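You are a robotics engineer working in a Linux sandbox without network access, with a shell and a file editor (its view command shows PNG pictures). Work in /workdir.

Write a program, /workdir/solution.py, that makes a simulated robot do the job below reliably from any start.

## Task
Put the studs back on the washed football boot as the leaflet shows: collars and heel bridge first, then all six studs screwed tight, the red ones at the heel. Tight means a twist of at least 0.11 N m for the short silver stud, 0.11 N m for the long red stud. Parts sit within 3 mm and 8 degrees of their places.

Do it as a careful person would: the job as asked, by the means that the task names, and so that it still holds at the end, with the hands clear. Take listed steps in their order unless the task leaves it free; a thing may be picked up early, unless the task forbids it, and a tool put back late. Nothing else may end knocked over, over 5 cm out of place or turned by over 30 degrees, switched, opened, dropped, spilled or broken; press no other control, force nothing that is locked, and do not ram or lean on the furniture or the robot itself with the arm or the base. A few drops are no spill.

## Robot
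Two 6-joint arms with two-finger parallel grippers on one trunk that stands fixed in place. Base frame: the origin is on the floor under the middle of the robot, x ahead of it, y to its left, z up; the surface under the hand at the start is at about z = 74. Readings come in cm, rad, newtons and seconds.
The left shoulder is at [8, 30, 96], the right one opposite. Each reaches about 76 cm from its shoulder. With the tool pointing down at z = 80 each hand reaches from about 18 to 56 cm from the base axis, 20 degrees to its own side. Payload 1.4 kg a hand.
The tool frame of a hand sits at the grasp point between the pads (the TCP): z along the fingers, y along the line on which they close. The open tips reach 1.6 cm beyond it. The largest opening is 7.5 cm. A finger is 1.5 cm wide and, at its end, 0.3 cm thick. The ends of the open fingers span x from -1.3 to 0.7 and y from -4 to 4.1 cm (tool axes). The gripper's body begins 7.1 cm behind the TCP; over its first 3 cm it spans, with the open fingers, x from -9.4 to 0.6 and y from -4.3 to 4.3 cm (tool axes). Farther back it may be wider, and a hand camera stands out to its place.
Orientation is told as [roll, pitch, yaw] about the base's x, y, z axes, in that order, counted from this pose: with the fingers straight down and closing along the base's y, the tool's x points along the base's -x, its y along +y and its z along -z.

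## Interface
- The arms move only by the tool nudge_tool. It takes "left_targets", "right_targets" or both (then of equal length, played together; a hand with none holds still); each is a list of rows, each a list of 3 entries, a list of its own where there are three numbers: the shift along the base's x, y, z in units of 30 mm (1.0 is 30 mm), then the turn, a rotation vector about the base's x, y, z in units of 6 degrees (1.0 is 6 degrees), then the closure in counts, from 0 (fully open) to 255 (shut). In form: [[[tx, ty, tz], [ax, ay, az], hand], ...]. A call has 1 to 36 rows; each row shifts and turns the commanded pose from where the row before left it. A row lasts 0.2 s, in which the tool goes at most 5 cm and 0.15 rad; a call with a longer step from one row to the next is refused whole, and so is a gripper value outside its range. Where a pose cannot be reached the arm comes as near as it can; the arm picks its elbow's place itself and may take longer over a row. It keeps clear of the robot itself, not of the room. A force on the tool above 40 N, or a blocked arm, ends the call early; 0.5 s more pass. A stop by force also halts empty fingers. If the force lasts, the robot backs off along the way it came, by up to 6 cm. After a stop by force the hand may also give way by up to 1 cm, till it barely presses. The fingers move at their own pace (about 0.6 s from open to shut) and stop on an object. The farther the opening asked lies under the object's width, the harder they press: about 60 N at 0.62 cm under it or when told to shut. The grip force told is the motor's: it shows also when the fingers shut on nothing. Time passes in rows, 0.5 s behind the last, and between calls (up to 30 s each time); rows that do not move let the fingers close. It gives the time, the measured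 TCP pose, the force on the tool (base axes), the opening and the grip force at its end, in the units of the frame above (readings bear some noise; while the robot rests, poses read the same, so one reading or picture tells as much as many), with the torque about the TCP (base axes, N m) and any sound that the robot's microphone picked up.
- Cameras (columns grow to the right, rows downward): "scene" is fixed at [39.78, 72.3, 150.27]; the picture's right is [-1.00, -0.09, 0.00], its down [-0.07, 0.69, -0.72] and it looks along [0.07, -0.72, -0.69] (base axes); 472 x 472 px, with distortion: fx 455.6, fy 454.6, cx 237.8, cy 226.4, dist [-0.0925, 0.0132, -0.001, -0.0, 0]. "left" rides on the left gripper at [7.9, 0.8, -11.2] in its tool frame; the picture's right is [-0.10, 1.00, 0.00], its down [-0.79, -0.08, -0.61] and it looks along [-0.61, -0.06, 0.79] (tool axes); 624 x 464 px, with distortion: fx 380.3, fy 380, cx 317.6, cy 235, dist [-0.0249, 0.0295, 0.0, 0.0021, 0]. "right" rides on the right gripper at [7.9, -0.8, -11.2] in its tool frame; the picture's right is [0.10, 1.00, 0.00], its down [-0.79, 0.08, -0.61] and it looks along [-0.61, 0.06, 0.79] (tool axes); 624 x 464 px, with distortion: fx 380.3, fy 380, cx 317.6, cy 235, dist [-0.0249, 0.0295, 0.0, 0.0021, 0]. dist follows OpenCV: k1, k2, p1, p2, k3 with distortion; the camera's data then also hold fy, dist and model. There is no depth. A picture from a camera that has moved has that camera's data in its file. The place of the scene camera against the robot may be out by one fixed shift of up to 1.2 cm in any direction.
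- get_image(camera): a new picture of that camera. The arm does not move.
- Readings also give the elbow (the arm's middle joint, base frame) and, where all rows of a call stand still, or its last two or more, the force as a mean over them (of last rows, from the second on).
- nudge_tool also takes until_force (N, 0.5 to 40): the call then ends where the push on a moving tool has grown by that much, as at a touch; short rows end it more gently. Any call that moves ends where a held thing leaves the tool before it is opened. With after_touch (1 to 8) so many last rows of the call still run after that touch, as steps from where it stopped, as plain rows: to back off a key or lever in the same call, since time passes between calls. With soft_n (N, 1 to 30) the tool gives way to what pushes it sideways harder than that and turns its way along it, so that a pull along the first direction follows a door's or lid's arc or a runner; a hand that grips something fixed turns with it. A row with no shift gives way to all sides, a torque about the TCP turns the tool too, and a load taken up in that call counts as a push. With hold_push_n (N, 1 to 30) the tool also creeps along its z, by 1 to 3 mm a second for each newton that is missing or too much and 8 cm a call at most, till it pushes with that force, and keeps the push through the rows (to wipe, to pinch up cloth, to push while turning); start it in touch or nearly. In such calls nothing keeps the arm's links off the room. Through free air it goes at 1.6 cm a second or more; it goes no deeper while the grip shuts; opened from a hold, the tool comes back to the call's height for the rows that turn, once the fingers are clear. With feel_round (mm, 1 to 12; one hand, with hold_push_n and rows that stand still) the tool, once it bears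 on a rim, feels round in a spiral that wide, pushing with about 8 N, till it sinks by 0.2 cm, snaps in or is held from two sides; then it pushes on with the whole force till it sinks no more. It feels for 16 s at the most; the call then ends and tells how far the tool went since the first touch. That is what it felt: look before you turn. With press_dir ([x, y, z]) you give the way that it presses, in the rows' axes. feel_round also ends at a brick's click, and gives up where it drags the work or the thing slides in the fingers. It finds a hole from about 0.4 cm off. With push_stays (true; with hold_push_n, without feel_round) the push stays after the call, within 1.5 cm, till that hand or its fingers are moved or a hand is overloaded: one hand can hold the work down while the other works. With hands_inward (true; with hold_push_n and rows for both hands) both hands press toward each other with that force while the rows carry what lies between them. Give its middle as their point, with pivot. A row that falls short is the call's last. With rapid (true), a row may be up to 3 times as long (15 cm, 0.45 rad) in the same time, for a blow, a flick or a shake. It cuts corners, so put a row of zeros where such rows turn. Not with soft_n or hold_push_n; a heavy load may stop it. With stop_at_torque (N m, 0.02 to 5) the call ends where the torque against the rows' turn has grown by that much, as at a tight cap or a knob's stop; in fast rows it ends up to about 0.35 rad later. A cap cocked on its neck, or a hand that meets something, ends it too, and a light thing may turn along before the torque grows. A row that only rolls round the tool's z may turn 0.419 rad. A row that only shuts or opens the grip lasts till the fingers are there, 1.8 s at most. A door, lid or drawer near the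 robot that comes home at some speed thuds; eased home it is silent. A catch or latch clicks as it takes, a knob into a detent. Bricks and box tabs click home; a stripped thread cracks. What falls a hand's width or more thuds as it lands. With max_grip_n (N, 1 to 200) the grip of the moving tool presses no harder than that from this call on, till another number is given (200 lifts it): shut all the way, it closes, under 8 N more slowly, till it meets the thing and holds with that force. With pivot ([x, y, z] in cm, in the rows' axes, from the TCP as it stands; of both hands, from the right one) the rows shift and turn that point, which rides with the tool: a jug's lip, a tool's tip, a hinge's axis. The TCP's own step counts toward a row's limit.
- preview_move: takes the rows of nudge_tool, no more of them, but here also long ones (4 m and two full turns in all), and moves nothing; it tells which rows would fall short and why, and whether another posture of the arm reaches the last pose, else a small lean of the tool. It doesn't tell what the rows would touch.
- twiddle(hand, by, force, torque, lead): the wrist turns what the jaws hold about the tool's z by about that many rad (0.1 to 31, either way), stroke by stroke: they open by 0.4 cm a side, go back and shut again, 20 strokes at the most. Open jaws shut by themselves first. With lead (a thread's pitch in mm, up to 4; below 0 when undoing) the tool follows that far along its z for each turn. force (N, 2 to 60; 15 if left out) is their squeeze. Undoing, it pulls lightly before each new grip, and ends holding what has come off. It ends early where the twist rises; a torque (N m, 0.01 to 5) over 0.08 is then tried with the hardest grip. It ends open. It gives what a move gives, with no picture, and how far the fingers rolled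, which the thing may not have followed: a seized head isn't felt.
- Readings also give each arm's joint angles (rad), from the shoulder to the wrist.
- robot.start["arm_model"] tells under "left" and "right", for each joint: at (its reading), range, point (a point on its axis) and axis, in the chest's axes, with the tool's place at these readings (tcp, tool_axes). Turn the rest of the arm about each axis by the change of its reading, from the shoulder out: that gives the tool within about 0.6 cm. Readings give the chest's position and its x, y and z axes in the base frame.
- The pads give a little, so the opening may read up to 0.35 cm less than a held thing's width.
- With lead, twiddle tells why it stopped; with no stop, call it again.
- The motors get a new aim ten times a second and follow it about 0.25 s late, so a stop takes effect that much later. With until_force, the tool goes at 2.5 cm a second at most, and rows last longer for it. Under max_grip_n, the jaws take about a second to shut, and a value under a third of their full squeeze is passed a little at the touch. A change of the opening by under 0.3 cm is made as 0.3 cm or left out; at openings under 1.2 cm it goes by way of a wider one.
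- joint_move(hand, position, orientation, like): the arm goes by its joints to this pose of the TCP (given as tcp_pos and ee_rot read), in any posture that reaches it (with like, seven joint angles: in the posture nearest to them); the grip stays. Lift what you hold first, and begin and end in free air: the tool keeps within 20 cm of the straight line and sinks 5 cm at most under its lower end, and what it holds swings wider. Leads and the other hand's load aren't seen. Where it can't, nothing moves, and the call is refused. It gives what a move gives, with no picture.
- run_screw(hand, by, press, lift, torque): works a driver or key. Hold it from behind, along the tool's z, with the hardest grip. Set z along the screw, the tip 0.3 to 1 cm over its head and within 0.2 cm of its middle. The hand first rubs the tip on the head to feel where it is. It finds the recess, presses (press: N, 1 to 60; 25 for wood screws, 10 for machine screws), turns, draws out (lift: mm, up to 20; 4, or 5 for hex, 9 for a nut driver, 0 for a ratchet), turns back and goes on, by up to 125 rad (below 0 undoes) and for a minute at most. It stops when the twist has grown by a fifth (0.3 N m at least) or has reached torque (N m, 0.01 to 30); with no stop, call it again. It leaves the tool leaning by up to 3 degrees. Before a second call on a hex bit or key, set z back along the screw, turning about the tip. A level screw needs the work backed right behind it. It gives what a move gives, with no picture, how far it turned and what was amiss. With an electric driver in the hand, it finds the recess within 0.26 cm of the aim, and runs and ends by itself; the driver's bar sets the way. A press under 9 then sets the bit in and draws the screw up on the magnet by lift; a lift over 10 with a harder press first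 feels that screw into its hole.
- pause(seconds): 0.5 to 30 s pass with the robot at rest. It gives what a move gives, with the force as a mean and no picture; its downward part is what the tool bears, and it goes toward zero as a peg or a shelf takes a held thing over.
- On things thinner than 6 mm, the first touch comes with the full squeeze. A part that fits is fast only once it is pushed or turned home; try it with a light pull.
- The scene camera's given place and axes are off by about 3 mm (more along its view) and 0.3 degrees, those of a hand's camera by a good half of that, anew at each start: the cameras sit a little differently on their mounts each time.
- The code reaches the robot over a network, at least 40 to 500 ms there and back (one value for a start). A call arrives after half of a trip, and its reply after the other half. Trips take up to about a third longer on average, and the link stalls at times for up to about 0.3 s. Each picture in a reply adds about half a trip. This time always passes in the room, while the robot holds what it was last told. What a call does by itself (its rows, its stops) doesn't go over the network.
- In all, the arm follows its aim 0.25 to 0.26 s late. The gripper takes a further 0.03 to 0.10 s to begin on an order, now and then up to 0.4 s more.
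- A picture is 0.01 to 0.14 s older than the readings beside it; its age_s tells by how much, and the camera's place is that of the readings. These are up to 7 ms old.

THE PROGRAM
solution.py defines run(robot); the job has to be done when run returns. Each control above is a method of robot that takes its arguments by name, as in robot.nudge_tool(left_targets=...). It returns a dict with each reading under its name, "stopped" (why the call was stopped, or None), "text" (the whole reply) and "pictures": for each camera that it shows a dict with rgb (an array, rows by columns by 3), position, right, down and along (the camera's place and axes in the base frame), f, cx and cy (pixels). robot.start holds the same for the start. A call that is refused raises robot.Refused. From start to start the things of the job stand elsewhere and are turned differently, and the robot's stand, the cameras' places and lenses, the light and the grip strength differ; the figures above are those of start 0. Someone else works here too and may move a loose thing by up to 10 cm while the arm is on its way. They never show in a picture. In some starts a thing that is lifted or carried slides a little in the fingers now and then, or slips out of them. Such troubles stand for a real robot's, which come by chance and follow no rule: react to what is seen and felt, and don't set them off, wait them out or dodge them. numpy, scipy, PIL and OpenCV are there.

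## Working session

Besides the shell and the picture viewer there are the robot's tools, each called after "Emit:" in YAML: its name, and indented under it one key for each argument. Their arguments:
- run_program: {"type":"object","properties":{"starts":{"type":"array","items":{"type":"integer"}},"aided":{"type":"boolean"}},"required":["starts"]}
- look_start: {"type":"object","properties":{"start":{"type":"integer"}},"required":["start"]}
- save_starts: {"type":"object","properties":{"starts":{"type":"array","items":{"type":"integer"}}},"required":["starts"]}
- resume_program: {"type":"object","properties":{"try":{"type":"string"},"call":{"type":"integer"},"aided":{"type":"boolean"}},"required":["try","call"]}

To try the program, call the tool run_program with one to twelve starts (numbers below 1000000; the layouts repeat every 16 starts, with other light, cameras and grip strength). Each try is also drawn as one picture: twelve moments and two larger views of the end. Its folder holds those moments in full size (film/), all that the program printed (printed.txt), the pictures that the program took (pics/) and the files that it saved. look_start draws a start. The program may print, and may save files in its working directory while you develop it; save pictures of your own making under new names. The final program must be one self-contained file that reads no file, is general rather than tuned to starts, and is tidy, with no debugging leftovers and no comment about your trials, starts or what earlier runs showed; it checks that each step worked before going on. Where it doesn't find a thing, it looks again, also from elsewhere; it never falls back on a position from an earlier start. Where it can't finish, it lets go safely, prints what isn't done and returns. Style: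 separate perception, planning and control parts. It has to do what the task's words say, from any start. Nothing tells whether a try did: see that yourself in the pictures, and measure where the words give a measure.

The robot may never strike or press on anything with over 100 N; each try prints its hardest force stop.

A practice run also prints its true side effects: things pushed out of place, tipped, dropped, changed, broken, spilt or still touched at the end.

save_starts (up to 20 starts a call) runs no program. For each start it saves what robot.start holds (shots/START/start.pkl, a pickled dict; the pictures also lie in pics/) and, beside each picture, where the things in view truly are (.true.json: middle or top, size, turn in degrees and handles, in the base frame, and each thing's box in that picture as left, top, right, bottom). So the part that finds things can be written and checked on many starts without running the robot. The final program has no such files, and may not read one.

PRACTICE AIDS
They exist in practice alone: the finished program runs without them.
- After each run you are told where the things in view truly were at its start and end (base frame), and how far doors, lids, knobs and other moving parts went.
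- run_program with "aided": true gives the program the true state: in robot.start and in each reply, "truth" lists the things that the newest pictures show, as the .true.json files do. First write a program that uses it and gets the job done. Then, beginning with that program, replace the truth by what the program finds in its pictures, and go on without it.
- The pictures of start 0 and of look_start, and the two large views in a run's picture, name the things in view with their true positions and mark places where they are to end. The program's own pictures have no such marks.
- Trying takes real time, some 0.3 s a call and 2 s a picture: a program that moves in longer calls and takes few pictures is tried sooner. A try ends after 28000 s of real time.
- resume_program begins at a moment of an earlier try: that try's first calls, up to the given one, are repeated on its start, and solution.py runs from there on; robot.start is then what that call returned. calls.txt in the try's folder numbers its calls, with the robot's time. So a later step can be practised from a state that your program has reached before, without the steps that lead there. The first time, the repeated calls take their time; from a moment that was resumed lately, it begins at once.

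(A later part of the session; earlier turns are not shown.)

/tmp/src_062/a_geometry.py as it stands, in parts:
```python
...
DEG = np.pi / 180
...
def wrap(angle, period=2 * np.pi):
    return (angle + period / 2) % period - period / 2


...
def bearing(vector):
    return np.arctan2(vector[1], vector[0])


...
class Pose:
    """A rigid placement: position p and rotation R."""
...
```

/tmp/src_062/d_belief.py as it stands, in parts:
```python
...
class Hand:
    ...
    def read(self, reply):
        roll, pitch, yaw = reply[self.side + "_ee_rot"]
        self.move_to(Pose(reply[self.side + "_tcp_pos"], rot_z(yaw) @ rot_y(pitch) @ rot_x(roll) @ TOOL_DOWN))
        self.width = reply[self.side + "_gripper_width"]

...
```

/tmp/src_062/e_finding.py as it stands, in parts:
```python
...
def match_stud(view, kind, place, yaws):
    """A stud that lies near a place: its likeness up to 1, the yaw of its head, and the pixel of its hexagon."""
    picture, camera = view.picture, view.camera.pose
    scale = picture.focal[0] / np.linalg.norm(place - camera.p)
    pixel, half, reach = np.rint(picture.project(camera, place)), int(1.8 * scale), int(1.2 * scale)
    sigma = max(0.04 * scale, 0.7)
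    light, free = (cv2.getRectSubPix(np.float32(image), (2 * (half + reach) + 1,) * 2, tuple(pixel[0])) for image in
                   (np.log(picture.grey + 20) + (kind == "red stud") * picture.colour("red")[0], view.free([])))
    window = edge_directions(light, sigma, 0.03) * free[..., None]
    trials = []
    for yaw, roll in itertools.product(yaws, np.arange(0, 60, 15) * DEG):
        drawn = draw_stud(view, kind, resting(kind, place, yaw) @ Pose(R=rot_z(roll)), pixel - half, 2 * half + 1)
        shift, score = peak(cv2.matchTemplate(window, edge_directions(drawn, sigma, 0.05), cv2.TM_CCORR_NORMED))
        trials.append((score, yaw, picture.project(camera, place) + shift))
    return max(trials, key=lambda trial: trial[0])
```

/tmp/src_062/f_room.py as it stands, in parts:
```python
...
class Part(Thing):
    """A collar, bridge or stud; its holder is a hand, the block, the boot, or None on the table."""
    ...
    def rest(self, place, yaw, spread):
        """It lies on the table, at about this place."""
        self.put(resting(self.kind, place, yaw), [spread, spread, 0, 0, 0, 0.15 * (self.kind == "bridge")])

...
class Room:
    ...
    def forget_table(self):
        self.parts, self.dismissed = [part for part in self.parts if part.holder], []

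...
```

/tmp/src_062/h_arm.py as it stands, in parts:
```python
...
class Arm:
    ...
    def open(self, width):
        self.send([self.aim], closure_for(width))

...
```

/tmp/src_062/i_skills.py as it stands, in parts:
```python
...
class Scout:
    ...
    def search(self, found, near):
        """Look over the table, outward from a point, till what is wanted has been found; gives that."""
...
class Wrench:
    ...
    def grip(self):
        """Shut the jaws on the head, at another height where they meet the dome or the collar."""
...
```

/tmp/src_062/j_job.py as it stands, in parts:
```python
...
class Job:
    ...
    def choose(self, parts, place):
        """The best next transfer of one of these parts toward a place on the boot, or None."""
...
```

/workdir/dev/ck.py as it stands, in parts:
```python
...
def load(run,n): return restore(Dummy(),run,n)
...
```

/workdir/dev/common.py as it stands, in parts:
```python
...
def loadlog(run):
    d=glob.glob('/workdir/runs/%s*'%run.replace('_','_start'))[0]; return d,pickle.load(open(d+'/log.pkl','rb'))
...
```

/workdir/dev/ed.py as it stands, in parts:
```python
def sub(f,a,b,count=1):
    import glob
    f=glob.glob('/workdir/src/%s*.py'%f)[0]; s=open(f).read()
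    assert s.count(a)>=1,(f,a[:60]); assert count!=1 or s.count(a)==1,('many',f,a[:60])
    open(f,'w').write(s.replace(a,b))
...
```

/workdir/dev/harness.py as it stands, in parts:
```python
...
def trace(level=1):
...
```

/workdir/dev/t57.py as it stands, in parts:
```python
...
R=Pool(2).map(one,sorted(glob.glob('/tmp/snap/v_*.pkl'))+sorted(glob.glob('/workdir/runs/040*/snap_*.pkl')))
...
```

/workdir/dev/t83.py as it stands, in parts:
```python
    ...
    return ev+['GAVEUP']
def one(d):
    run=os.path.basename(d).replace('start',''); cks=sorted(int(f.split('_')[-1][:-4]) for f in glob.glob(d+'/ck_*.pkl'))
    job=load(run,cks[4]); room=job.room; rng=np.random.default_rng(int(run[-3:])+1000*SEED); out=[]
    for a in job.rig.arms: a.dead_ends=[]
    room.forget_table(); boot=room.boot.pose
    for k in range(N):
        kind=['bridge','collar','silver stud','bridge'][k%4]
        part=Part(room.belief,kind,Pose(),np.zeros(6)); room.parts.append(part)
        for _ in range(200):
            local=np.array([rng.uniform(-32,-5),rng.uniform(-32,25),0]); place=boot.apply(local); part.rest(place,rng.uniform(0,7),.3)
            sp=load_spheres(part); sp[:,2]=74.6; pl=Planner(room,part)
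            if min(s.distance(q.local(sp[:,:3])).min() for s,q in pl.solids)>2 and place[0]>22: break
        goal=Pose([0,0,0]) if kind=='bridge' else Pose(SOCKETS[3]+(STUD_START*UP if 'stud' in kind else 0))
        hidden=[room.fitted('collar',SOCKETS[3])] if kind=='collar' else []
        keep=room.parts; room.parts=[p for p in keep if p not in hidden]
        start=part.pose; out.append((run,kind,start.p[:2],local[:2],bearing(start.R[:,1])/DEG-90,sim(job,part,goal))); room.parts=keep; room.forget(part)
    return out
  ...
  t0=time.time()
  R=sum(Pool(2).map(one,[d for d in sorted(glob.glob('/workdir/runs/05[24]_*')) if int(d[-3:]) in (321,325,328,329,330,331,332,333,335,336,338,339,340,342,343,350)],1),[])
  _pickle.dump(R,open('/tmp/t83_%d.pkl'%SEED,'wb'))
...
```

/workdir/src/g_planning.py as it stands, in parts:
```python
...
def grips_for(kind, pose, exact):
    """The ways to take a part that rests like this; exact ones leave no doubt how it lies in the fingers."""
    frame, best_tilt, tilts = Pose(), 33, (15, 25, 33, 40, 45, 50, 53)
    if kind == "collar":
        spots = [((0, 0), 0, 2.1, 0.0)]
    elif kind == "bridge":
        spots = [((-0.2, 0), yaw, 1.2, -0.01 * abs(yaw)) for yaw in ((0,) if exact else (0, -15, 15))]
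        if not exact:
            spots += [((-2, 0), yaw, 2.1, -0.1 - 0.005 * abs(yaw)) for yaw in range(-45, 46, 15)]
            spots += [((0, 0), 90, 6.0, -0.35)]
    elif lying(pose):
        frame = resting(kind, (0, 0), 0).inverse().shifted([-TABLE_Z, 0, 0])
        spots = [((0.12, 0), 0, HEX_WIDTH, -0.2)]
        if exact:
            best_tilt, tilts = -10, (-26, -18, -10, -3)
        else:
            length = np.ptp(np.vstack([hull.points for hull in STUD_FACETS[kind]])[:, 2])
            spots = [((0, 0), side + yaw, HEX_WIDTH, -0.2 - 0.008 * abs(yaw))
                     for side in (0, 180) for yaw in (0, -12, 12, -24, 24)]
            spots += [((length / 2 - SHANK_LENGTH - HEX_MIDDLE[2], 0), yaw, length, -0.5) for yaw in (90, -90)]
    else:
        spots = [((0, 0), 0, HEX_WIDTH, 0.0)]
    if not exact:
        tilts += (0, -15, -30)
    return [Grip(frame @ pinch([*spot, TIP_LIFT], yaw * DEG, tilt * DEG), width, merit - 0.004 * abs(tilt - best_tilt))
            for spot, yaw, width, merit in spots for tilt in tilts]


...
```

```bash
cd /workdir; python - <<'E'
import cv2,numpy as np
ims=[]
for s,fs,box in ((436,('028_scene','047_scene'),(10,160,130,280)),(440,('027_scene','197_scene'),(20,170,140,290))):
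    for f in fs:
        im=cv2.imread('runs/062_start%d/pics/%s.png'%(s,f)); x0,y0,x1,y1=box
        im=cv2.resize(im[y0:y1,x0:x1],None,fx=2.6,fy=2.6,interpolation=cv2.INTER_CUBIC); cv2.putText(im,'%d %s'%(s,f),(4,18),0,.55,(0,255,255),2); ims.append(im)
top=np.hstack(ims); low=[]
for s,f in ((436,'036_left'),(440,'190_left')):
    im=cv2.imread('runs/062_start%d/pics/%s.png'%(s,f))[::-1,::-1][200:380,160:472]; low.append(cv2.resize(im,None,fx=2,fy=2,interpolation=cv2.INTER_CUBIC))
cv2.imwrite('pics/m.png',np.vstack([top,np.hstack(low)]))
E
```

```text
(no output)
```

View /workdir/pics/m.png

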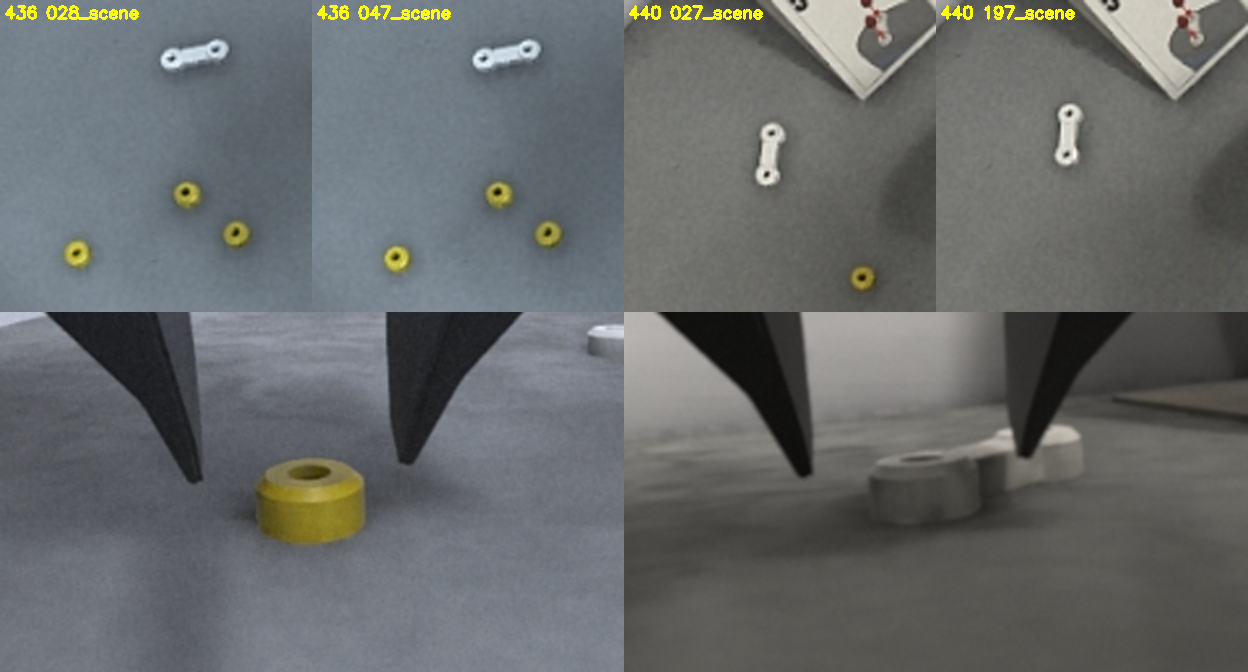

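```bash
cd /workdir; python - <<'E'
import glob,re,numpy as np
from collections import defaultdict
W=defaultdict(list)
for t in sorted(glob.glob('runs/0[456]*/trace.txt')):
    if int(t.split('/')[1][:3])<45: continue
    kind=tilt=None
    for l in open(t):
        m=re.search(r'choose \S+ (\w+) (collar|bridge|silver stud|red stud) \[\s*(\S+)\s+(\S+)\s+(\S+)\s*\].* t(-?\d+) to',l)
        if m: kind,tilt,x=m[2],int(m[6]),float(m[3])
        m=re.search(r' took (\S+) \[(.*)\]',l)
        if m and kind in('collar','bridge'):
            w=float(m[1])
            if 1.6<w<2.6: W[kind,tilt].append((w,x,t.split('/')[1]))
for k in sorted(W):
    w=np.array([a[0] for a in W[k]]); print(k,len(w),'median %.2f'%np.median(w),'min %.2f'%w.min(),'<1.98:',(w<1.98).sum(),[ (a[0],round(a[1]),a[2][:3]+a[2][-3:]) for a in W[k] if a[0]<1.98][:8])
E
```

```text
('bridge', 33) 2 median 1.97 min 1.97 <1.98: 2 [(1.97, 61, '054343'), (1.97, 61, '057343')]
('bridge', 40) 1 median 1.98 min 1.98 <1.98: 0 []
('bridge', 50) 17 median 1.97 min 1.93 <1.98: 10 [(1.95, 73, '045240'), (1.95, 74, '045242'), (1.96, 76, '045257'), (1.96, 74, '047304'), (1.96, 73, '050320'), (1.97, 76, '052321'), (1.97, 75, '052337'), (1.95, 74, '057328')]
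('collar', -30) 7 median 2.00 min 1.99 <1.98: 0 []
('collar', 15) 1 median 1.98 min 1.98 <1.98: 0 []
('collar', 33) 152 median 2.00 min 1.94 <1.98: 20 [(1.97, 51, '045244'), (1.97, 51, '045249'), (1.97, 49, '045249'), (1.96, 53, '045257'), (1.97, 34, '045262'), (1.97, 61, '045270'), (1.95, 36, '047306'), (1.97, 34, '047310')]
('collar', 40) 38 median 1.99 min 1.96 <1.98: 9 [(1.97, 59, '045243'), (1.97, 60, '045261'), (1.96, 53, '047304'), (1.96, 50, '049319'), (1.97, 43, '052325'), (1.97, 60, '052325'), (1.97, 51, '052333'), (1.96, 61, '054357')]
('collar', 45) 20 median 1.98 min 1.96 <1.98: 6 [(1.97, 51, '045247'), (1.97, 45, '045253'), (1.96, 53, '050320'), (1.97, 43, '050322'), (1.97, 46, '052333'), (1.97, 50, '054343')]
('collar', 50) 17 median 1.99 min 1.97 <1.98: 3 [(1.97, 51, '045253'), (1.97, 59, '045253'), (1.97, 53, '052321')]
```

```bash
cd /workdir; cat src/[a-y]_*.py > solution.py; cmp solution.py /tmp/solution_062.py && echo same
```

```text
same
```

Emit:
run_program:
  starts: [447,448,449,450,451,452,453,454,455,456,457,458]

```text
start 447: the program ran to its end; ended at 1976 s after 1146 calls; force stops 0; side effects: none; picture: runs/064_start447/film.png
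truly, at the start (base frame, cm): yellow stud collar middle [33.5, 26.0, 74.5], turned 90.0 degrees; yellow stud collar middle [42.1, 32.7, 74.5], turned -157.0 degrees; yellow stud collar middle [54.2, 26.4, 74.5], turned 79.0 degrees; yellow stud collar middle [48.2, 29.9, 74.5], turned -100.0 degrees; white heel bridge middle [57.3, 38.0, 74.5], turned 168.0 degrees; short silver stud middle [49.4, -20.0, 76.0], turned -85.0 degrees; short silver stud middle [49.8, -24.6, 76.0], turned -68.0 degrees; short silver stud middle [53.9, -19.6, 76.0], turned -51.0 degrees; short silver stud middle [54.3, -24.2, 76.0], turned -34.0 degrees; long red stud middle [58.4, -19.2, 76.3], turned -17.0 degrees; long red stud middle [58.8, -23.8, 76.3], turned 0.0 degrees; stud block middle [54.1, -21.9, 75.0], turned -85.0 degrees; leaflet middle [71.6, 11.6, 87.3], turned -91.0 degrees
truly, at the end (base frame, cm): yellow stud collar middle [52.5, -2.0, 89.8], turned 33.0 degrees; yellow stud collar middle [48.1, -2.0, 89.8], turned 144.0 degrees; yellow stud collar middle [46.7, 4.0, 89.8], turned 67.0 degrees; yellow stud collar middle [52.8, 4.0, 89.8], turned -142.0 degrees; white heel bridge middle [50.0, 16.8, 89.8], turned 90.0 degrees; short silver stud middle [52.4, -2.0, 90.3], turned -64.0 degrees; short silver stud middle [52.9, 4.0, 90.3], turned -42.0 degrees; short silver stud middle [46.6, 4.0, 90.3], turned -44.0 degrees; short silver stud middle [48.0, -2.0, 90.3], turned -56.0 degrees; long red stud middle [52.0, 16.8, 90.6], turned 0.0 degrees; long red stud middle [48.0, 16.8, 90.6], turned 25.0 degrees; black drip cup middle [-6.7, -73.3, 75.0], turned 175.0 degrees

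start 448: the program ran to its end; ended at 2520 s after 1193 calls; force stops 0; side effects: none; picture: runs/064_start448/film.png
truly, at the start (base frame, cm): yellow stud collar middle [52.4, 26.4, 74.5], turned 75.0 degrees; yellow stud collar middle [57.7, 38.1, 74.5], turned 165.0 degrees; yellow stud collar middle [44.5, 16.1, 74.5], turned 145.0 degrees; yellow stud collar middle [62.6, 16.6, 74.5], turned -84.0 degrees; white heel bridge middle [73.0, 19.2, 74.5], turned 116.0 degrees; short silver stud middle [42.3, -24.1, 76.0], turned -95.0 degrees; short silver stud middle [41.8, -28.7, 76.0], turned -78.0 degrees; short silver stud middle [46.7, -24.5, 76.0], turned -61.0 degrees; short silver stud middle [46.3, -29.1, 76.0], turned -44.0 degrees; long red stud middle [51.2, -25.0, 76.3], turned -27.0 degrees; long red stud middle [50.8, -29.5, 76.3], turned -10.0 degrees; stud block middle [46.5, -26.8, 75.0], turned -95.0 degrees
truly, at the end (base frame, cm): yellow stud collar middle [53.0, -12.0, 89.8], turned 11.0 degrees; yellow stud collar middle [57.8, -6.0, 89.8], turned 117.0 degrees; yellow stud collar middle [57.4, -12.0, 89.8], turned 104.0 degrees; yellow stud collar middle [51.7, -6.0, 89.8], turned -130.0 degrees; white heel bridge middle [55.0, 6.8, 89.8], turned 89.0 degrees; short silver stud middle [51.7, -6.0, 90.3], turned -158.0 degrees; short silver stud middle [53.0, -12.0, 90.3], turned -68.0 degrees; short silver stud middle [57.4, -12.0, 90.3], turned -67.0 degrees; short silver stud middle [57.9, -6.0, 90.3], turned -103.0 degrees; long red stud middle [57.0, 6.8, 90.6], turned -48.0 degrees; long red stud middle [53.0, 6.8, 90.6], turned 11.0 degrees; stud block middle [45.8, -26.9, 75.0], turned -94.0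 degrees

start 449: the program ran to its end; ended at 2098 s after 1102 calls; force stops 0; side effects: none; picture: runs/064_start449/film.png
truly, at the start (base frame, cm): yellow stud collar middle [34.6, 35.1, 74.5], turned 16.0 degrees; yellow stud collar middle [38.7, 49.1, 74.5], turned -49.0 degrees; yellow stud collar middle [53.6, 34.7, 74.5], turned -128.0 degrees; yellow stud collar middle [54.5, 27.7, 74.5], turned -51.0 degrees; white heel bridge middle [77.0, 37.6, 74.5], turned -70.0 degrees; short silver stud middle [50.0, -5.5, 74.7], turned 152.0 degrees; short silver stud middle [40.9, -18.1, 76.0], turned -62.0 degrees; short silver stud middle [44.4, -12.7, 76.0], turned -45.0 degrees; short silver stud middle [45.3, -17.2, 76.0], turned -28.0 degrees; long red stud middle [48.8, -11.9, 76.3], turned -11.0 degrees; long red stud middle [49.7, -16.4, 76.3], turned 6.0 degrees; stud block middle [44.8, -15.0, 75.0], turned -79.0 degrees
truly, at the end (base frame, cm): yellow stud collar middle [48.1, 3.0, 89.8], turned -91.0 degrees; yellow stud collar middle [52.8, 9.1, 89.8], turned -112.0 degrees; yellow stud collar middle [52.4, 3.0, 89.8], turned -178.0 degrees; yellow stud collar middle [46.7, 9.0, 89.8], turned 9.0 degrees; white heel bridge middle [49.9, 21.8, 89.8], turned -90.0 degrees; short silver stud middle [46.6, 9.0, 90.3], turned 38.0 degrees; short silver stud middle [52.9, 9.0, 90.3], turned -55.0 degrees; short silver stud middle [52.4, 3.0, 90.3], turned -56.0 degrees; short silver stud middle [48.0, 3.0, 90.3], turned -95.0 degrees; long red stud middle [52.0, 21.8, 90.6], turned -38.0 degrees; long red stud middle [48.0, 21.8, 90.6], turned 20.0 degrees

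start 450: the program ran to its end; ended at 2036 s after 1104 calls; force stops 0; side effects: none; picture: runs/064_start450/film.png
truly, at the start (base frame, cm): yellow stud collar middle [38.8, 19.6, 74.5], turned -72.0 degrees; yellow stud collar middle [53.8, 29.1, 74.5], turned 114.0 degrees; yellow stud collar middle [43.4, 12.7, 74.5], turned 93.0 degrees; yellow stud collar middle [43.8, 31.0, 74.5], turned 57.0 degrees; white heel bridge middle [75.6, 27.8, 74.5], turned 127.0 degrees; short silver stud middle [39.5, -23.7, 76.0], turned -68.0 degrees; short silver stud middle [41.3, -27.9, 76.0], turned -51.0 degrees; short silver stud middle [43.7, -22.0, 76.0], turned -34.0 degrees; short silver stud middle [45.4, -26.2, 76.0], turned -17.0 degrees; long red stud middle [47.9, -20.3, 76.3], turned 0.0 degrees; long red stud middle [49.6, -24.6, 76.3], turned 17.0 degrees; stud block middle [44.6, -24.1, 75.0], turned -68.0 degrees; leaflet middle [72.0, -2.7, 87.3], turned -86.0 degrees
truly, at the end (base frame, cm): yellow stud collar middle [52.8, -1.0, 89.8], turned -83.0 degrees; yellow stud collar middle [46.6, -1.0, 89.8], turned 56.0 degrees; yellow stud collar middle [52.4, -7.0, 89.8], turned 58.0 degrees; yellow stud collar middle [48.0, -7.0, 89.8], turned 9.0 degrees; white heel bridge middle [50.0, 11.7, 89.8], turned 90.0 degrees; short silver stud middle [52.4, -7.0, 90.3], turned -55.0 degrees; short silver stud middle [52.9, -1.0, 90.3], turned -56.0 degrees; short silver stud middle [48.0, -7.0, 90.3], turned -59.0 degrees; short silver stud middle [46.6, -1.0, 90.3], turned -48.0 degrees; long red stud middle [52.0, 11.8, 90.6], turned 10.0 degrees; long red stud middle [48.0, 11.8, 90.6], turned 16.0 degrees; stud block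 middle [44.0, -23.7, 75.0], turned -66.0 degrees

start 451: the program ran to its end; ended at 1918 s after 1080 calls; force stops 0; side effects: none; picture: runs/064_start451/film.png
truly, at the start (base frame, cm): yellow stud collar middle [34.0, -16.4, 74.5], turned -95.0 degrees; yellow stud collar middle [45.8, -10.2, 74.5], turned 93.0 degrees; yellow stud collar middle [62.0, -13.3, 74.5], turned 42.0 degrees; yellow stud collar middle [58.6, 2.3, 74.5], turned -158.0 degrees; white heel bridge middle [51.0, -4.9, 74.5], turned -99.0 degrees; short silver stud middle [48.8, -43.9, 76.0], turned -106.0 degrees; short silver stud middle [47.5, -48.4, 76.0], turned -89.0 degrees; short silver stud middle [53.1, -45.2, 76.0], turned -72.0 degrees; short silver stud middle [51.8, -49.6, 76.0], turned -55.0 degrees; long red stud middle [57.4, -46.5, 76.3], turned -38.0 degrees; long red stud middle [56.1, -50.9, 76.3], turned -21.0 degrees; stud block middle [52.5, -47.4, 75.0], turned -106.0 degrees
truly, at the end (base frame, cm): yellow stud collar middle [52.4, -37.0, 89.8], turned -152.0 degrees; yellow stud collar middle [46.6, -31.0, 89.8], turned 89.0 degrees; yellow stud collar middle [48.0, -37.0, 89.8], turned 38.0 degrees; yellow stud collar middle [52.8, -31.0, 89.8], turned 150.0 degrees; white heel bridge middle [49.9, -18.2, 89.8], turned -90.0 degrees; short silver stud middle [48.0, -37.0, 90.3], turned 141.0 degrees; short silver stud middle [52.4, -37.0, 90.3], turned -100.0 degrees; short silver stud middle [46.7, -31.0, 90.3], turned -152.0 degrees; short silver stud middle [52.9, -31.0, 90.3], turned -97.0 degrees; long red stud middle [48.0, -18.2, 90.6], turned -72.0 degrees; long red stud middle [52.0, -18.2, 90.6], turned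 -22.0 degrees; stud block middle [52.1, -47.3, 75.0], turned -108.0 degrees
Trouble: the bridge is not where it was.

start 452: the program ran to its end; ended at 2176 s after 1119 calls; force stops 0; side effects: none; picture: runs/064_start452/film.png
truly, at the start (base frame, cm): yellow stud collar middle [47.4, 27.5, 74.5], turned -7.0 degrees; yellow stud collar middle [47.4, 41.1, 74.5], turned 165.0 degrees; yellow stud collar middle [58.6, 17.7, 74.5], turned 42.0 degrees; yellow stud collar middle [51.7, 31.7, 74.5], turned -17.0 degrees; white heel bridge middle [65.3, 30.9, 74.5], turned 5.0 degrees; short silver stud middle [35.9, -18.5, 76.0], turned -71.0 degrees; short silver stud middle [37.4, -22.9, 76.0], turned -54.0 degrees; short silver stud middle [40.2, -17.1, 76.0], turned -37.0 degrees; short silver stud middle [41.7, -21.4, 76.0], turned -20.0 degrees; long red stud middle [44.4, -15.6, 76.3], turned -3.0 degrees; long red stud middle [45.9, -19.9, 76.3], turned 14.0 degrees; stud block middle [40.9, -19.2, 75.0], turned -71.0 degrees; leaflet middle [77.8, -7.2, 87.3], turned -86.0 degrees
truly, at the end (base frame, cm): yellow stud collar middle [52.8, -1.0, 89.8], turned -54.0 degrees; yellow stud collar middle [48.0, -7.0, 89.8], turned 109.0 degrees; yellow stud collar middle [46.7, -1.0, 89.8], turned 39.0 degrees; yellow stud collar middle [52.4, -7.0, 89.8], turned -65.0 degrees; white heel bridge middle [50.0, 11.7, 89.8], turned 90.0 degrees; short silver stud middle [52.4, -7.0, 90.3], turned -118.0 degrees; short silver stud middle [48.0, -7.0, 90.3], turned -59.0 degrees; short silver stud middle [52.8, -1.0, 90.3], turned -54.0 degrees; short silver stud middle [46.7, -1.0, 90.3], turned -46.0 degrees; long red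 stud middle [52.0, 11.8, 90.6], turned -48.0 degrees; long red stud middle [48.0, 11.8, 90.6], turned 24.0 degrees; stud block middle [40.3, -19.4, 75.0], turned -71.0 degrees
Trouble: the bridge is not where it was.

start 453: the program ran to its end; ended at 2067 s after 1068 calls; force stops 0; side effects: none; picture: runs/064_start453/film.png
truly, at the start (base frame, cm): yellow stud collar middle [28.2, 4.3, 74.5], turned 68.0 degrees; yellow stud collar middle [33.8, 23.0, 74.5], turned -116.0 degrees; yellow stud collar middle [61.6, 7.5, 74.5], turned 49.0 degrees; yellow stud collar middle [44.3, 23.0, 74.5], turned -73.0 degrees; white heel bridge middle [61.6, 15.1, 74.5], turned 30.0 degrees; short silver stud middle [38.9, -21.3, 76.0], turned -92.0 degrees; short silver stud middle [51.6, -31.6, 74.7], turned 78.0 degrees; short silver stud middle [43.4, -21.5, 76.0], turned -58.0 degrees; short silver stud middle [43.2, -26.1, 76.0], turned -41.0 degrees; long red stud middle [47.9, -21.7, 76.3], turned -24.0 degrees; long red stud middle [47.7, -26.3, 76.3], turned -7.0 degrees; stud block middle [43.3, -23.8, 75.0], turned -92.0 degrees
truly, at the end (base frame, cm): yellow stud collar middle [52.8, -6.0, 89.8], turned 13.0 degrees; yellow stud collar middle [52.4, -12.0, 89.8], turned -166.0 degrees; yellow stud collar middle [46.6, -6.0, 89.8], turned 57.0 degrees; yellow stud collar middle [48.0, -12.0, 89.8], turned -115.0 degrees; white heel bridge middle [50.0, 6.8, 89.8], turned 90.0 degrees; short silver stud middle [52.9, -6.0, 90.3], turned -117.0 degrees; short silver stud middle [46.7, -6.0, 90.3], turned 63.0 degrees; short silver stud middle [48.0, -12.0, 90.3], turned -65.0 degrees; short silver stud middle [52.4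, -12.0, 90.3], turned -76.0 degrees; long red stud middle [48.0, 6.8, 90.6], turned -60.0 degrees; long red stud middle [52.0, 6.8, 90.6], turned 13.0 degrees; stud block middle [42.9, -23.9, 75.0], turned -93.0 degrees

start 454: the program ran to its end; ended at 1991 s after 1142 calls; force stops 0; side effects: none; picture: runs/064_start454/film.png
truly, at the start (base frame, cm): yellow stud collar middle [19.6, 41.0, 74.5], turned 69.0 degrees; yellow stud collar middle [42.5, 50.3, 74.5], turned -122.0 degrees; yellow stud collar middle [33.2, 63.3, 74.5], turned -70.0 degrees; white heel bridge middle [29.9, 46.2, 74.5], turned -156.0 degrees; short silver stud middle [55.7, 16.3, 76.0], turned -69.0 degrees; short silver stud middle [57.3, 12.0, 76.0], turned -52.0 degrees; short silver stud middle [59.9, 17.9, 76.0], turned -35.0 degrees; short silver stud middle [61.5, 13.6, 76.0], turned -18.0 degrees; long red stud middle [64.1, 19.5, 76.3], turned -1.0 degrees; long red stud middle [65.7, 15.2, 76.3], turned 16.0 degrees; stud block middle [60.7, 15.7, 75.0], turned -69.0 degrees; leaflet middle [56.7, 59.0, 87.3], turned -42.0 degrees; black drip cup middle [61.2, -63.6, 75.0], turned -140.0 degrees
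truly, at the end (base frame, cm): yellow stud collar middle [44.2, 28.7, 89.8], turned -3.0 degrees; yellow stud collar middle [48.6, 33.1, 89.8], turned -12.0 degrees; yellow stud collar middle [49.5, 25.5, 89.8], turned -129.0 degrees; yellow stud collar middle [52.6, 28.6, 89.8], turned -143.0 degrees; white heel bridge middle [37.6, 40.1, 89.8], turned -45.0 degrees; short silver stud middle [49.5, 25.5, 90.3], turned -89.0 degrees; short silver stud middle [52.6, 28.6, 90.3], turned -88.0 degrees; short silver stud middle [44.3, 28.7, 90.3], turned -90.0 degrees; short silver stud middle [48.7, 33.1, 90.3], turned -20.0 degrees; long red stud middle [39.0, 41.6, 90.6], turned -13.0 degrees; long red stud middle [36.2, 38.7, 90.6], turned -14.0 degrees; leaflet middle [56.7, 59.0, 87.3], turned -42.0 degrees

start 455: the program ran to its end; ended at 1990 s after 1138 calls; force stops 0; side effects: none; picture: runs/064_start455/film.png
truly, at the start (base frame, cm): yellow stud collar middle [35.1, 13.7, 74.5], turned 6.0 degrees; yellow stud collar middle [43.5, 17.8, 74.5], turned -135.0 degrees; yellow stud collar middle [51.5, 9.0, 74.5], turned -157.0 degrees; yellow stud collar middle [37.5, 19.4, 74.5], turned -68.0 degrees; white heel bridge middle [62.3, 16.4, 74.5], turned -170.0 degrees; short silver stud middle [43.4, -38.6, 76.0], turned -59.0 degrees; short silver stud middle [45.7, -42.6, 76.0], turned -42.0 degrees; short silver stud middle [47.2, -36.4, 76.0], turned -25.0 degrees; short silver stud middle [49.6, -40.3, 76.0], turned -8.0 degrees; long red stud middle [51.1, -34.1, 76.3], turned 9.0 degrees; long red stud middle [53.5, -38.0, 76.3], turned 26.0 degrees; stud block middle [48.4, -38.3, 75.0], turned -59.0 degrees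; leaflet middle [74.2, -10.6, 87.3], turned -100.0 degrees
truly, at the end (base frame, cm): yellow stud collar middle [52.5, -17.0, 89.8], turned -30.0 degrees; yellow stud collar middle [52.8, -11.0, 89.8], turned -173.0 degrees; yellow stud collar middle [46.6, -11.0, 89.8], turned -131.0 degrees; yellow stud collar middle [48.0, -17.0, 89.8], turned -116.0 degrees; white heel bridge middle [50.0, 1.8, 89.8], turned -91.0 degrees; short silver stud middle [48.0, -17.0, 90.3], turned -67.0 degrees; short silver stud middle [52.4, -17.0, 90.3], turned -65.0 degrees; short silver stud middle [52.8, -11.0, 90.3], turned -9.0 degrees; short silver stud middle [46.6, -11.0, 90.3], turned 3.0 degrees; long red stud middle [48.0, 1.8, 90.6], turned -43.0 degrees; long red stud middle [52.0, 1.8, 90.6], turned 13.0 degrees; stud block middle [48.0, -38.1, 75.0], turned -60.0 degrees

start 456: the program ran to its end; ended at 1995 s after 1091 calls; force stops 0; side effects: none; picture: runs/064_start456/film.png
truly, at the start (base frame, cm): yellow stud collar middle [59.0, 24.9, 74.5], turned -152.0 degrees; yellow stud collar middle [46.2, 43.6, 74.5], turned -119.0 degrees; yellow stud collar middle [42.0, 13.8, 74.5], turned -110.0 degrees; yellow stud collar middle [50.2, 27.0, 74.5], turned 44.0 degrees; white heel bridge middle [73.9, 21.4, 74.5], turned -144.0 degrees; short silver stud middle [45.2, -27.4, 76.0], turned -76.0 degrees; short silver stud middle [46.3, -31.9, 76.0], turned -59.0 degrees; short silver stud middle [49.5, -26.3, 76.0], turned -42.0 degrees; short silver stud middle [50.7, -30.8, 76.0], turned -25.0 degrees; long red stud middle [53.9, -25.2, 76.3], turned -8.0 degrees; long red stud middle [55.0, -29.7, 76.3], turned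 9.0 degrees; stud block middle [50.1, -28.5, 75.0], turned -76.0 degrees; leaflet middle [78.1, -9.7, 87.3], turned -95.0 degrees
truly, at the end (base frame, cm): yellow stud collar middle [52.5, -7.0, 89.8], turned 165.0 degrees; yellow stud collar middle [48.0, -7.0, 89.8], turned -178.0 degrees; yellow stud collar middle [46.6, -1.0, 89.8], turned -140.0 degrees; yellow stud collar middle [52.8, -1.0, 89.8], turned 7.0 degrees; white heel bridge middle [50.0, 11.7, 89.8], turned -90.0 degrees; short silver stud middle [52.4, -7.0, 90.3], turned -55.0 degrees; short silver stud middle [48.0, -7.0, 90.3], turned -54.0 degrees; short silver stud middle [52.9, -1.0, 90.3], turned -54.0 degrees; short silver stud middle [46.7, -1.0, 90.3], turned 13.0 degrees; long red stud middle [52.0, 11.8, 90.6], turned 13.0 degrees; long red stud middle [48.0, 11.8, 90.6], turned 23.0 degrees; stud block middle [49.6, -28.8, 75.0], turned -74.0 degrees
Trouble: the fingers missed the bridge.

start 457: the program ran to its end; ended at 2218 s after 1231 calls; force stops 0; side effects: none; picture: runs/064_start457/film.png
truly, at the start (base frame, cm): yellow stud collar middle [55.9, 29.4, 74.5], turned 89.0 degrees; yellow stud collar middle [50.0, 43.9, 74.5], turned 97.0 degrees; yellow stud collar middle [62.4, 25.1, 74.5], turned 43.0 degrees; yellow stud collar middle [52.0, 31.0, 74.5], turned -163.0 degrees; white heel bridge middle [67.0, 39.3, 74.5], turned 174.0 degrees; short silver stud middle [40.2, -14.7, 76.0], turned -79.0 degrees; short silver stud middle [41.1, -19.2, 76.0], turned -62.0 degrees; short silver stud middle [44.6, -13.8, 76.0], turned -45.0 degrees; short silver stud middle [45.5, -18.4, 76.0], turned -28.0 degrees; long red stud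 middle [49.0, -13.0, 76.3], turned -11.0 degrees; long red stud middle [49.9, -17.5, 76.3], turned 6.0 degrees; stud block middle [45.0, -16.1, 75.0], turned -79.0 degrees
truly, at the end (base frame, cm): yellow stud collar middle [57.8, 4.0, 89.8], turned 59.0 degrees; yellow stud collar middle [57.5, -2.0, 89.8], turned 14.0 degrees; yellow stud collar middle [51.7, 4.0, 89.8], turned 92.0 degrees; yellow stud collar middle [53.1, -2.0, 89.8], turned -119.0 degrees; white heel bridge middle [54.9, 16.8, 89.8], turned 90.0 degrees; short silver stud middle [51.6, 4.0, 90.3], turned -87.0 degrees; short silver stud middle [53.0, -2.0, 90.3], turned -56.0 degrees; short silver stud middle [57.4, -2.0, 90.3], turned -62.0 degrees; short silver stud middle [57.9, 4.0, 90.3], turned -68.0 degrees; long red stud middle [57.0, 16.8, 90.6], turned -85.0 degrees; long red stud middle [53.0, 16.8, 90.6], turned -32.0 degrees; black drip cup middle [-1.7, -73.3, 75.0], turned 175.0 degrees

start 458: the program ran to its end; ended at 2035 s after 1147 calls; force stops 0; side effects: none; picture: runs/064_start458/film.png
truly, at the start (base frame, cm): yellow stud collar middle [44.3, 9.0, 74.5], turned 70.0 degrees; yellow stud collar middle [54.3, 18.0, 74.5], turned 164.0 degrees; yellow stud collar middle [62.2, 15.8, 74.5], turned -111.0 degrees; yellow stud collar middle [57.8, 25.8, 74.5], turned -54.0 degrees; white heel bridge middle [64.9, 26.1, 74.5], turned 172.0 degrees; short silver stud middle [48.2, -18.5, 76.0], turned -113.0 degrees; short silver stud middle [46.4, -22.7, 76.0], turned -96.0 degrees; short silver stud middle [52.3, -20.3, 76.0], turned -79.0 degrees; short silver stud middle [50.5, -24.5, 76.0], turned -62.0 degrees; long red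 stud middle [56.4, -22.0, 76.3], turned -45.0 degrees; long red stud middle [54.6, -26.2, 76.3], turned -28.0 degrees; stud block middle [51.4, -22.4, 75.0], turned -113.0 degrees
truly, at the end (base frame, cm): yellow stud collar middle [57.4, -12.1, 89.8], turned 5.0 degrees; yellow stud collar middle [53.0, -12.1, 89.8], turned 118.0 degrees; yellow stud collar middle [57.8, -6.0, 89.8], turned -143.0 degrees; yellow stud collar middle [51.7, -6.0, 89.8], turned -137.0 degrees; white heel bridge middle [54.9, 6.8, 89.8], turned 90.0 degrees; short silver stud middle [53.0, -12.0, 90.3], turned 172.0 degrees; short silver stud middle [57.8, -6.0, 90.3], turned -128.0 degrees; short silver stud middle [51.6, -6.0, 90.3], turned -119.0 degrees; short silver stud middle [57.4, -12.0, 90.3], turned -71.0 degrees; long red stud middle [53.0, 6.8, 90.6], turned -81.0 degrees; long red stud middle [57.0, 6.8, 90.6], turned -45.0 degrees
```

```bash
cd /workdir; ls runs/064_start456/pics | grep png | grep scene | tr '\n' ' '; for r in runs/0[456]*_start{328,440,312,200,216,232,104,24,8}; do [ -f $r/trace.txt ] && { echo $r; grep -A12 "choose.*bridge" $r/trace.txt | grep "choose.*bridge\|took\|refit True bridge" | head -5 | cut -c1-130; }; done 2>/dev/null | head -50
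```

```text
000_scene.png 006_scene.png 027_scene.png 028_scene.png 196_scene.png runs/052_start328
154 choose 0.53 left bridge [73.33 21.04 74.  ] grip [75.34 19.08 75.71] y-203 t50 to [35.21  2.81 74.  ]
158  refit True bridge [73.87 21.17 74.  ] h-235
158 choose 0.27 left bridge [73.87 21.17 74.  ] grip [75.83 19.16 75.71] y-205 t50 to [35.21  2.82 74.  ]
160  refit True bridge [73.88 21.18 74.  ] h-234
163  refit True bridge [73.84 21.19 74.  ] h-234
runs/057_start328
21 choose -0.00 left bridge [74.16 20.81 74.  ] grip [76.23 19.08 75.71] y-188 t50 to [35.1   2.71 74.  ]
23  refit True bridge [74.03 21.09 74.  ] h-234
23 choose -0.03 left bridge [74.03 21.09 74.  ] grip [76.07 19.33 75.71] y-189 t50 to [35.    2.58 74.  ]
25  refit True bridge [74.06 21.14 74.  ] h-234
28  refit True bridge [74.04 21.13 74.  ] h-234
runs/063_start440
164 choose 0.52 left bridge [73.45 20.63 74.  ] grip [75.61 18.85 75.71] y-199 t50 to [35.45 -9.12 74.  ]
168  refit True bridge [73.94 21.33 74.  ] h-235
168 choose 0.53 left bridge [73.94 21.33 74.  ] grip [75.97 19.56 75.71] y-190 t50 to [35.48  2.89 74.  ]
170  refit True bridge [73.94 21.35 74.  ] h-234
173  refit True bridge [73.97 21.36 74.  ] h-234
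runs/049_start312
147 choose 0.46 left bridge [73.83 21.39 74.  ] grip [75.86 19.46 75.71] y-203 t50 to [35.23  3.15 74.  ]
151  refit True bridge [73.72 21.84 74.  ] h-234
151 choose 0.35 left bridge [73.72 21.84 74.  ] grip [75.7  19.85 75.71] y-204 t50 to [35.21  3.1  74.  ]
153  refit True bridge [73.77 21.86 74.  ] h-234
156  refit True bridge [73.71 21.83 74.  ] h-234
runs/043_start216
177 choose 0.55 left bridge [72.84 20.88 74.  ] grip [74.91 19.   75.71] y-201 t50 to [35.18  2.86 74.  ]
181  refit True bridge [73.74 21.22 74.  ] h-234
181 choose 0.38 left bridge [73.74 21.22 74.  ] grip [75.71 19.23 75.71] y-204 t50 to [35.16  2.87 74.  ]
183  refit True bridge [73.81 21.24 74.  ] h-234
186  refit True bridge [73.8  21.24 74.  ] h-234
runs/044_start232
154 choose 0.59 left bridge [73.43 19.84 74.  ] grip [75.67 18.06 75.71] y-208 t50 to [35.12  2.73 74.  ]
158  refit True bridge [73.6  21.08 74.  ] h-234
158 choose 0.50 left bridge [73.6  21.08 74.  ] grip [75.58 19.09 75.71] y-204 t50 to [35.02  2.59 74.  ]
160  refit True bridge [73.7  21.03 74.  ] h-234
163  refit True bridge [73.66 21.04 74.  ] h-234
```

```bash
cd /workdir; ls runs/064_start456/pics | grep png | awk -F_ '$1>=178 && $1<=215' | tr '\n' ' '; python - <<'E'
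import cv2,numpy as np,glob,os
d='runs/064_start456/pics/'
fs=sorted(f for f in os.listdir(d) if f.endswith('left.png') and 182<=int(f[:3])<=212)[:6]
ims=[]
for f in fs:
    im=cv2.imread(d+f)[::-1,::-1][200:400,170:470]; im=cv2.resize(im,None,fx=1.4,fy=1.4,interpolation=cv2.INTER_CUBIC); cv2.putText(im,f,(4,18),0,.55,(0,255,255),2); ims.append(im)
while len(ims)<6: ims.append(ims[0]*0)
cv2.imwrite('pics/m.png',np.vstack([np.hstack(ims[:3]),np.hstack(ims[3:])]))
E
```

```text
179_left.png 184_left.png 186_left.png 189_left.png 196_scene.png 199_left.png 202_left.png 205_left.png 213_left.png 
```

View /workdir/pics/m.png

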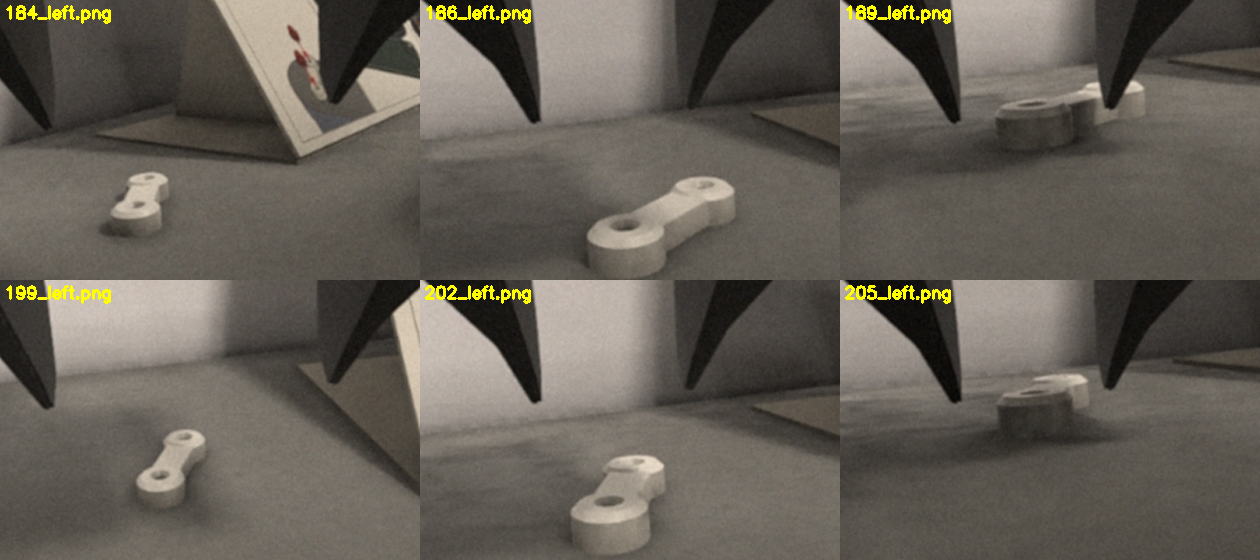

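```bash
cd /workdir/dev; export PYTHONPATH=.:$PYTHONPATH; cat > /tmp/e.py <<'E'
from ed import *
sub('g_','''            spots += [((-2, 0), yaw, 2.1, -0.1 - 0.005 * abs(yaw)) for yaw in range(-45, 46, 15)]
            spots += [((0, 0), 90, 6.0, -0.35)]
''','''            spots += [((-2, 0), yaw, 2.1, -0.1 - 0.005 * abs(yaw)) for yaw in range(-30, 31, 15)]
            spots += [((-2, 0), yaw, 2.1, -0.85) for yaw in (-45, 45)]       # here a finger may brush the bar
            spots += [((0, 0), 90, 6.0, -0.35)]
''')
E
python /tmp/e.py; grep -n "trial" ../src/*.py; sed -i 's/\btrials\b/guesses/g; s/lambda trial: trial\[0\]/lambda guess: guess[0]/' ../src/e_finding.py; grep -n "guess" ../src/e_finding.py; cat > t87.py <<'E'
src=open('t83.py').read(); exec(src[:src.index('def one(d)')])
def one(d):
    run=os.path.basename(d).replace('start',''); cks=sorted(int(f.split('_')[-1][:-4]) for f in glob.glob(d+'/ck_*.pkl'))
    job=load(run,cks[4]); room=job.room; rng=np.random.default_rng(1); out=[]
    for a in job.rig.arms: a.dead_ends=[]
    _,log=loadlog(run)
    t=[t for n,kw,r in log for t in (r or {}).get('truth') or [] if 'bridge' in t['name'] and t['centre'][2]<75][0]
    room.forget_table(); part=Part(room.belief,'bridge',Pose(),np.zeros(6)); room.parts.append(part)
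    for k in range(N):
        part.rest(np.array(t['centre'])+rng.normal(0,.3,3),(t['yaw']-90+rng.normal(0,1))*DEG,.3)
        tr=job.choose([part],Pose())
        out.append('none' if not tr else '%.2f/y%.0f/w%.1f'%(tr.score,wrap(bearing(tr.grip.tool.R[:,1])-np.pi/2,np.pi)/DEG,tr.grip.width))
    return int(d[-3:])%16,np.round(t['centre'][:2]),out
for r in sorted(Pool(2).map(one,[d for d in sorted(glob.glob('/workdir/runs/05[24]_*')) if int(d[-3:]) in (321,325,328,329,330,331,332,333,335,336,338,339,340,342,343,350)],1),key=lambda r:r[0]): print(r[0],r[1],*r[2])
E
time python t87.py 0 6; SRC=/tmp/src_062 python t87.py 0 6 | grep "y-\?45"
```

```text
../src/e_finding.py:214:    trials = []
../src/e_finding.py:218:        trials.append((score, yaw, picture.project(camera, place) + shift))
../src/e_finding.py:219:    return max(trials, key=lambda trial: trial[0])
83:    def poses(guesses):
84:        return [Pose([*near[:2], TABLE_Z], rot_z(yaw)) @ Pose([behind, aside, 0]) for yaw, behind, aside in guesses]
86:    def scores(guesses):
87:        pixels = picture.project(camera, np.vstack([pose.apply(PAGE_POINTS) for pose in poses(guesses)]))
88:        u, v = np.rint(np.clip(pixels, 0, picture.size - 1)).astype(int).T.reshape(2, len(guesses), -1)
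96:    guesses = box(bearing(near) + step[0] * np.arange(-9, 10), np.arange(6, 31, 2), np.arange(-24, 25, 2))
99:        best = guesses[np.argsort(-scores(guesses))[:4]]
100:        guesses = (best[:, None] + box(*[(-1, 0, 1)] * 3) * step).reshape(-1, 3)
214:    guesses = []
218:        guesses.append((score, yaw, picture.project(camera, place) + shift))
219:    return max(guesses, key=lambda guess: guess[0])
0 [73. 19.] 0.57/y-15/w2.1 0.57/y-15/w2.1 0.57/y-15/w2.1 0.58/y-30/w2.1 0.57/y-15/w2.1 0.57/y-15/w2.1
1 [77. 38.] 0.15/y0/w2.1 0.15/y0/w2.1 0.15/y0/w2.1 0.24/y-15/w2.1 0.15/y0/w2.1 0.15/y0/w2.1
2 [76. 28.] 0.52/y-30/w2.1 0.46/y-30/w2.1 0.52/y-30/w2.1 0.52/y-30/w2.1 0.52/y-30/w2.1 0.52/y-30/w2.1
3 [51. -5.] 0.93/y0/w1.2 0.93/y0/w1.2 0.93/y0/w1.2 0.93/y0/w1.2 0.93/y0/w1.2 0.93/y0/w1.2
4 [65. 31.] 0.63/y-90/w6.0 0.63/y-90/w6.0 0.63/y-90/w6.0 0.63/y-90/w6.0 0.63/y-90/w6.0 0.63/y-90/w6.0
5 [62. 15.] 0.91/y0/w1.2 0.92/y0/w1.2 0.92/y0/w1.2 0.92/y0/w1.2 0.92/y0/w1.2 0.92/y0/w1.2
6 [30. 46.] 0.70/y15/w1.2 0.70/y15/w1.2 0.70/y15/w1.2 0.70/y15/w1.2 0.70/y15/w1.2 0.70/y15/w1.2
7 [62. 16.] 0.73/y15/w1.2 0.73/y15/w1.2 0.73/y15/w1.2 0.73/y15/w1.2 0.73/y15/w1.2 0.73/y15/w1.2
8 [74. 21.] 0.24/y30/w2.1 0.28/y30/w2.1 0.36/y30/w2.1 0.53/y30/w2.1 0.36/y30/w2.1 0.45/y30/w2.1
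9 [67. 39.] 0.62/y-30/w2.1 0.62/y-30/w2.1 0.62/y-30/w2.1 0.62/y-30/w2.1 0.62/y-30/w2.1 0.62/y-30/w2.1
10 [65. 26.] 0.64/y-90/w6.0 0.64/y-90/w6.0 0.64/y-90/w6.0 0.64/y-90/w6.0 0.64/y-90/w6.0 0.64/y-90/w6.0
11 [68. 28.] 0.92/y0/w1.2 0.92/y0/w1.2 0.92/y0/w1.2 0.92/y0/w1.2 0.92/y0/w1.2 0.92/y0/w1.2
12 [56. 17.] 0.86/y0/w1.2 0.87/y0/w1.2 0.87/y0/w1.2 0.87/y0/w1.2 0.87/y0/w1.2 0.87/y0/w1.2
13 [59. 34.] 0.90/y0/w1.2 0.90/y0/w1.2 0.90/y0/w1.2 0.90/y0/w1.2 0.90/y0/w1.2 0.89/y0/w1.2
14 [68. 37.] 0.69/y15/w2.1 0.72/y15/w1.2 0.72/y15/w1.2 0.72/y15/w1.2 0.72/y15/w1.2 0.72/y15/w1.2
15 [57. 38.] 0.88/y0/w1.2 0.88/y0/w1.2 0.88/y0/w1.2 0.88/y0/w1.2 0.88/y0/w1.2 0.88/y0/w1.2
8 [74. 21.] 0.48/y45/w2.1 0.48/y45/w2.1 0.48/y45/w2.1 0.53/y30/w2.1 0.48/y45/w2.1 0.48/y45/w2.1
real	1m48.415s
user	3m24.651s
sys	0m0.383s
```

```bash
cd /workdir; cat src/[a-y]_*.py > solution.py; python -c "import ast;ast.parse(open('solution.py').read())"; awk 'length>120' solution.py; diff /tmp/solution_062.py solution.py; cp solution.py /tmp/solution_065.py; rm -rf /tmp/src_065; cp -r src /tmp/src_065
```

```text
967c967
<     trials = []
---
>     guesses = []
971,972c971,972
<         trials.append((score, yaw, picture.project(camera, place) + shift))
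<     return max(trials, key=lambda trial: trial[0])
---
>         guesses.append((score, yaw, picture.project(camera, place) + shift))
>     return max(guesses, key=lambda guess: guess[0])
1176c1176,1177
<             spots += [((-2, 0), yaw, 2.1, -0.1 - 0.005 * abs(yaw)) for yaw in range(-45, 46, 15)]
---
>             spots += [((-2, 0), yaw, 2.1, -0.1 - 0.005 * abs(yaw)) for yaw in range(-30, 31, 15)]
>             spots += [((-2, 0), yaw, 2.1, -0.85) for yaw in (-45, 45)]       # here a finger may brush the bar
```

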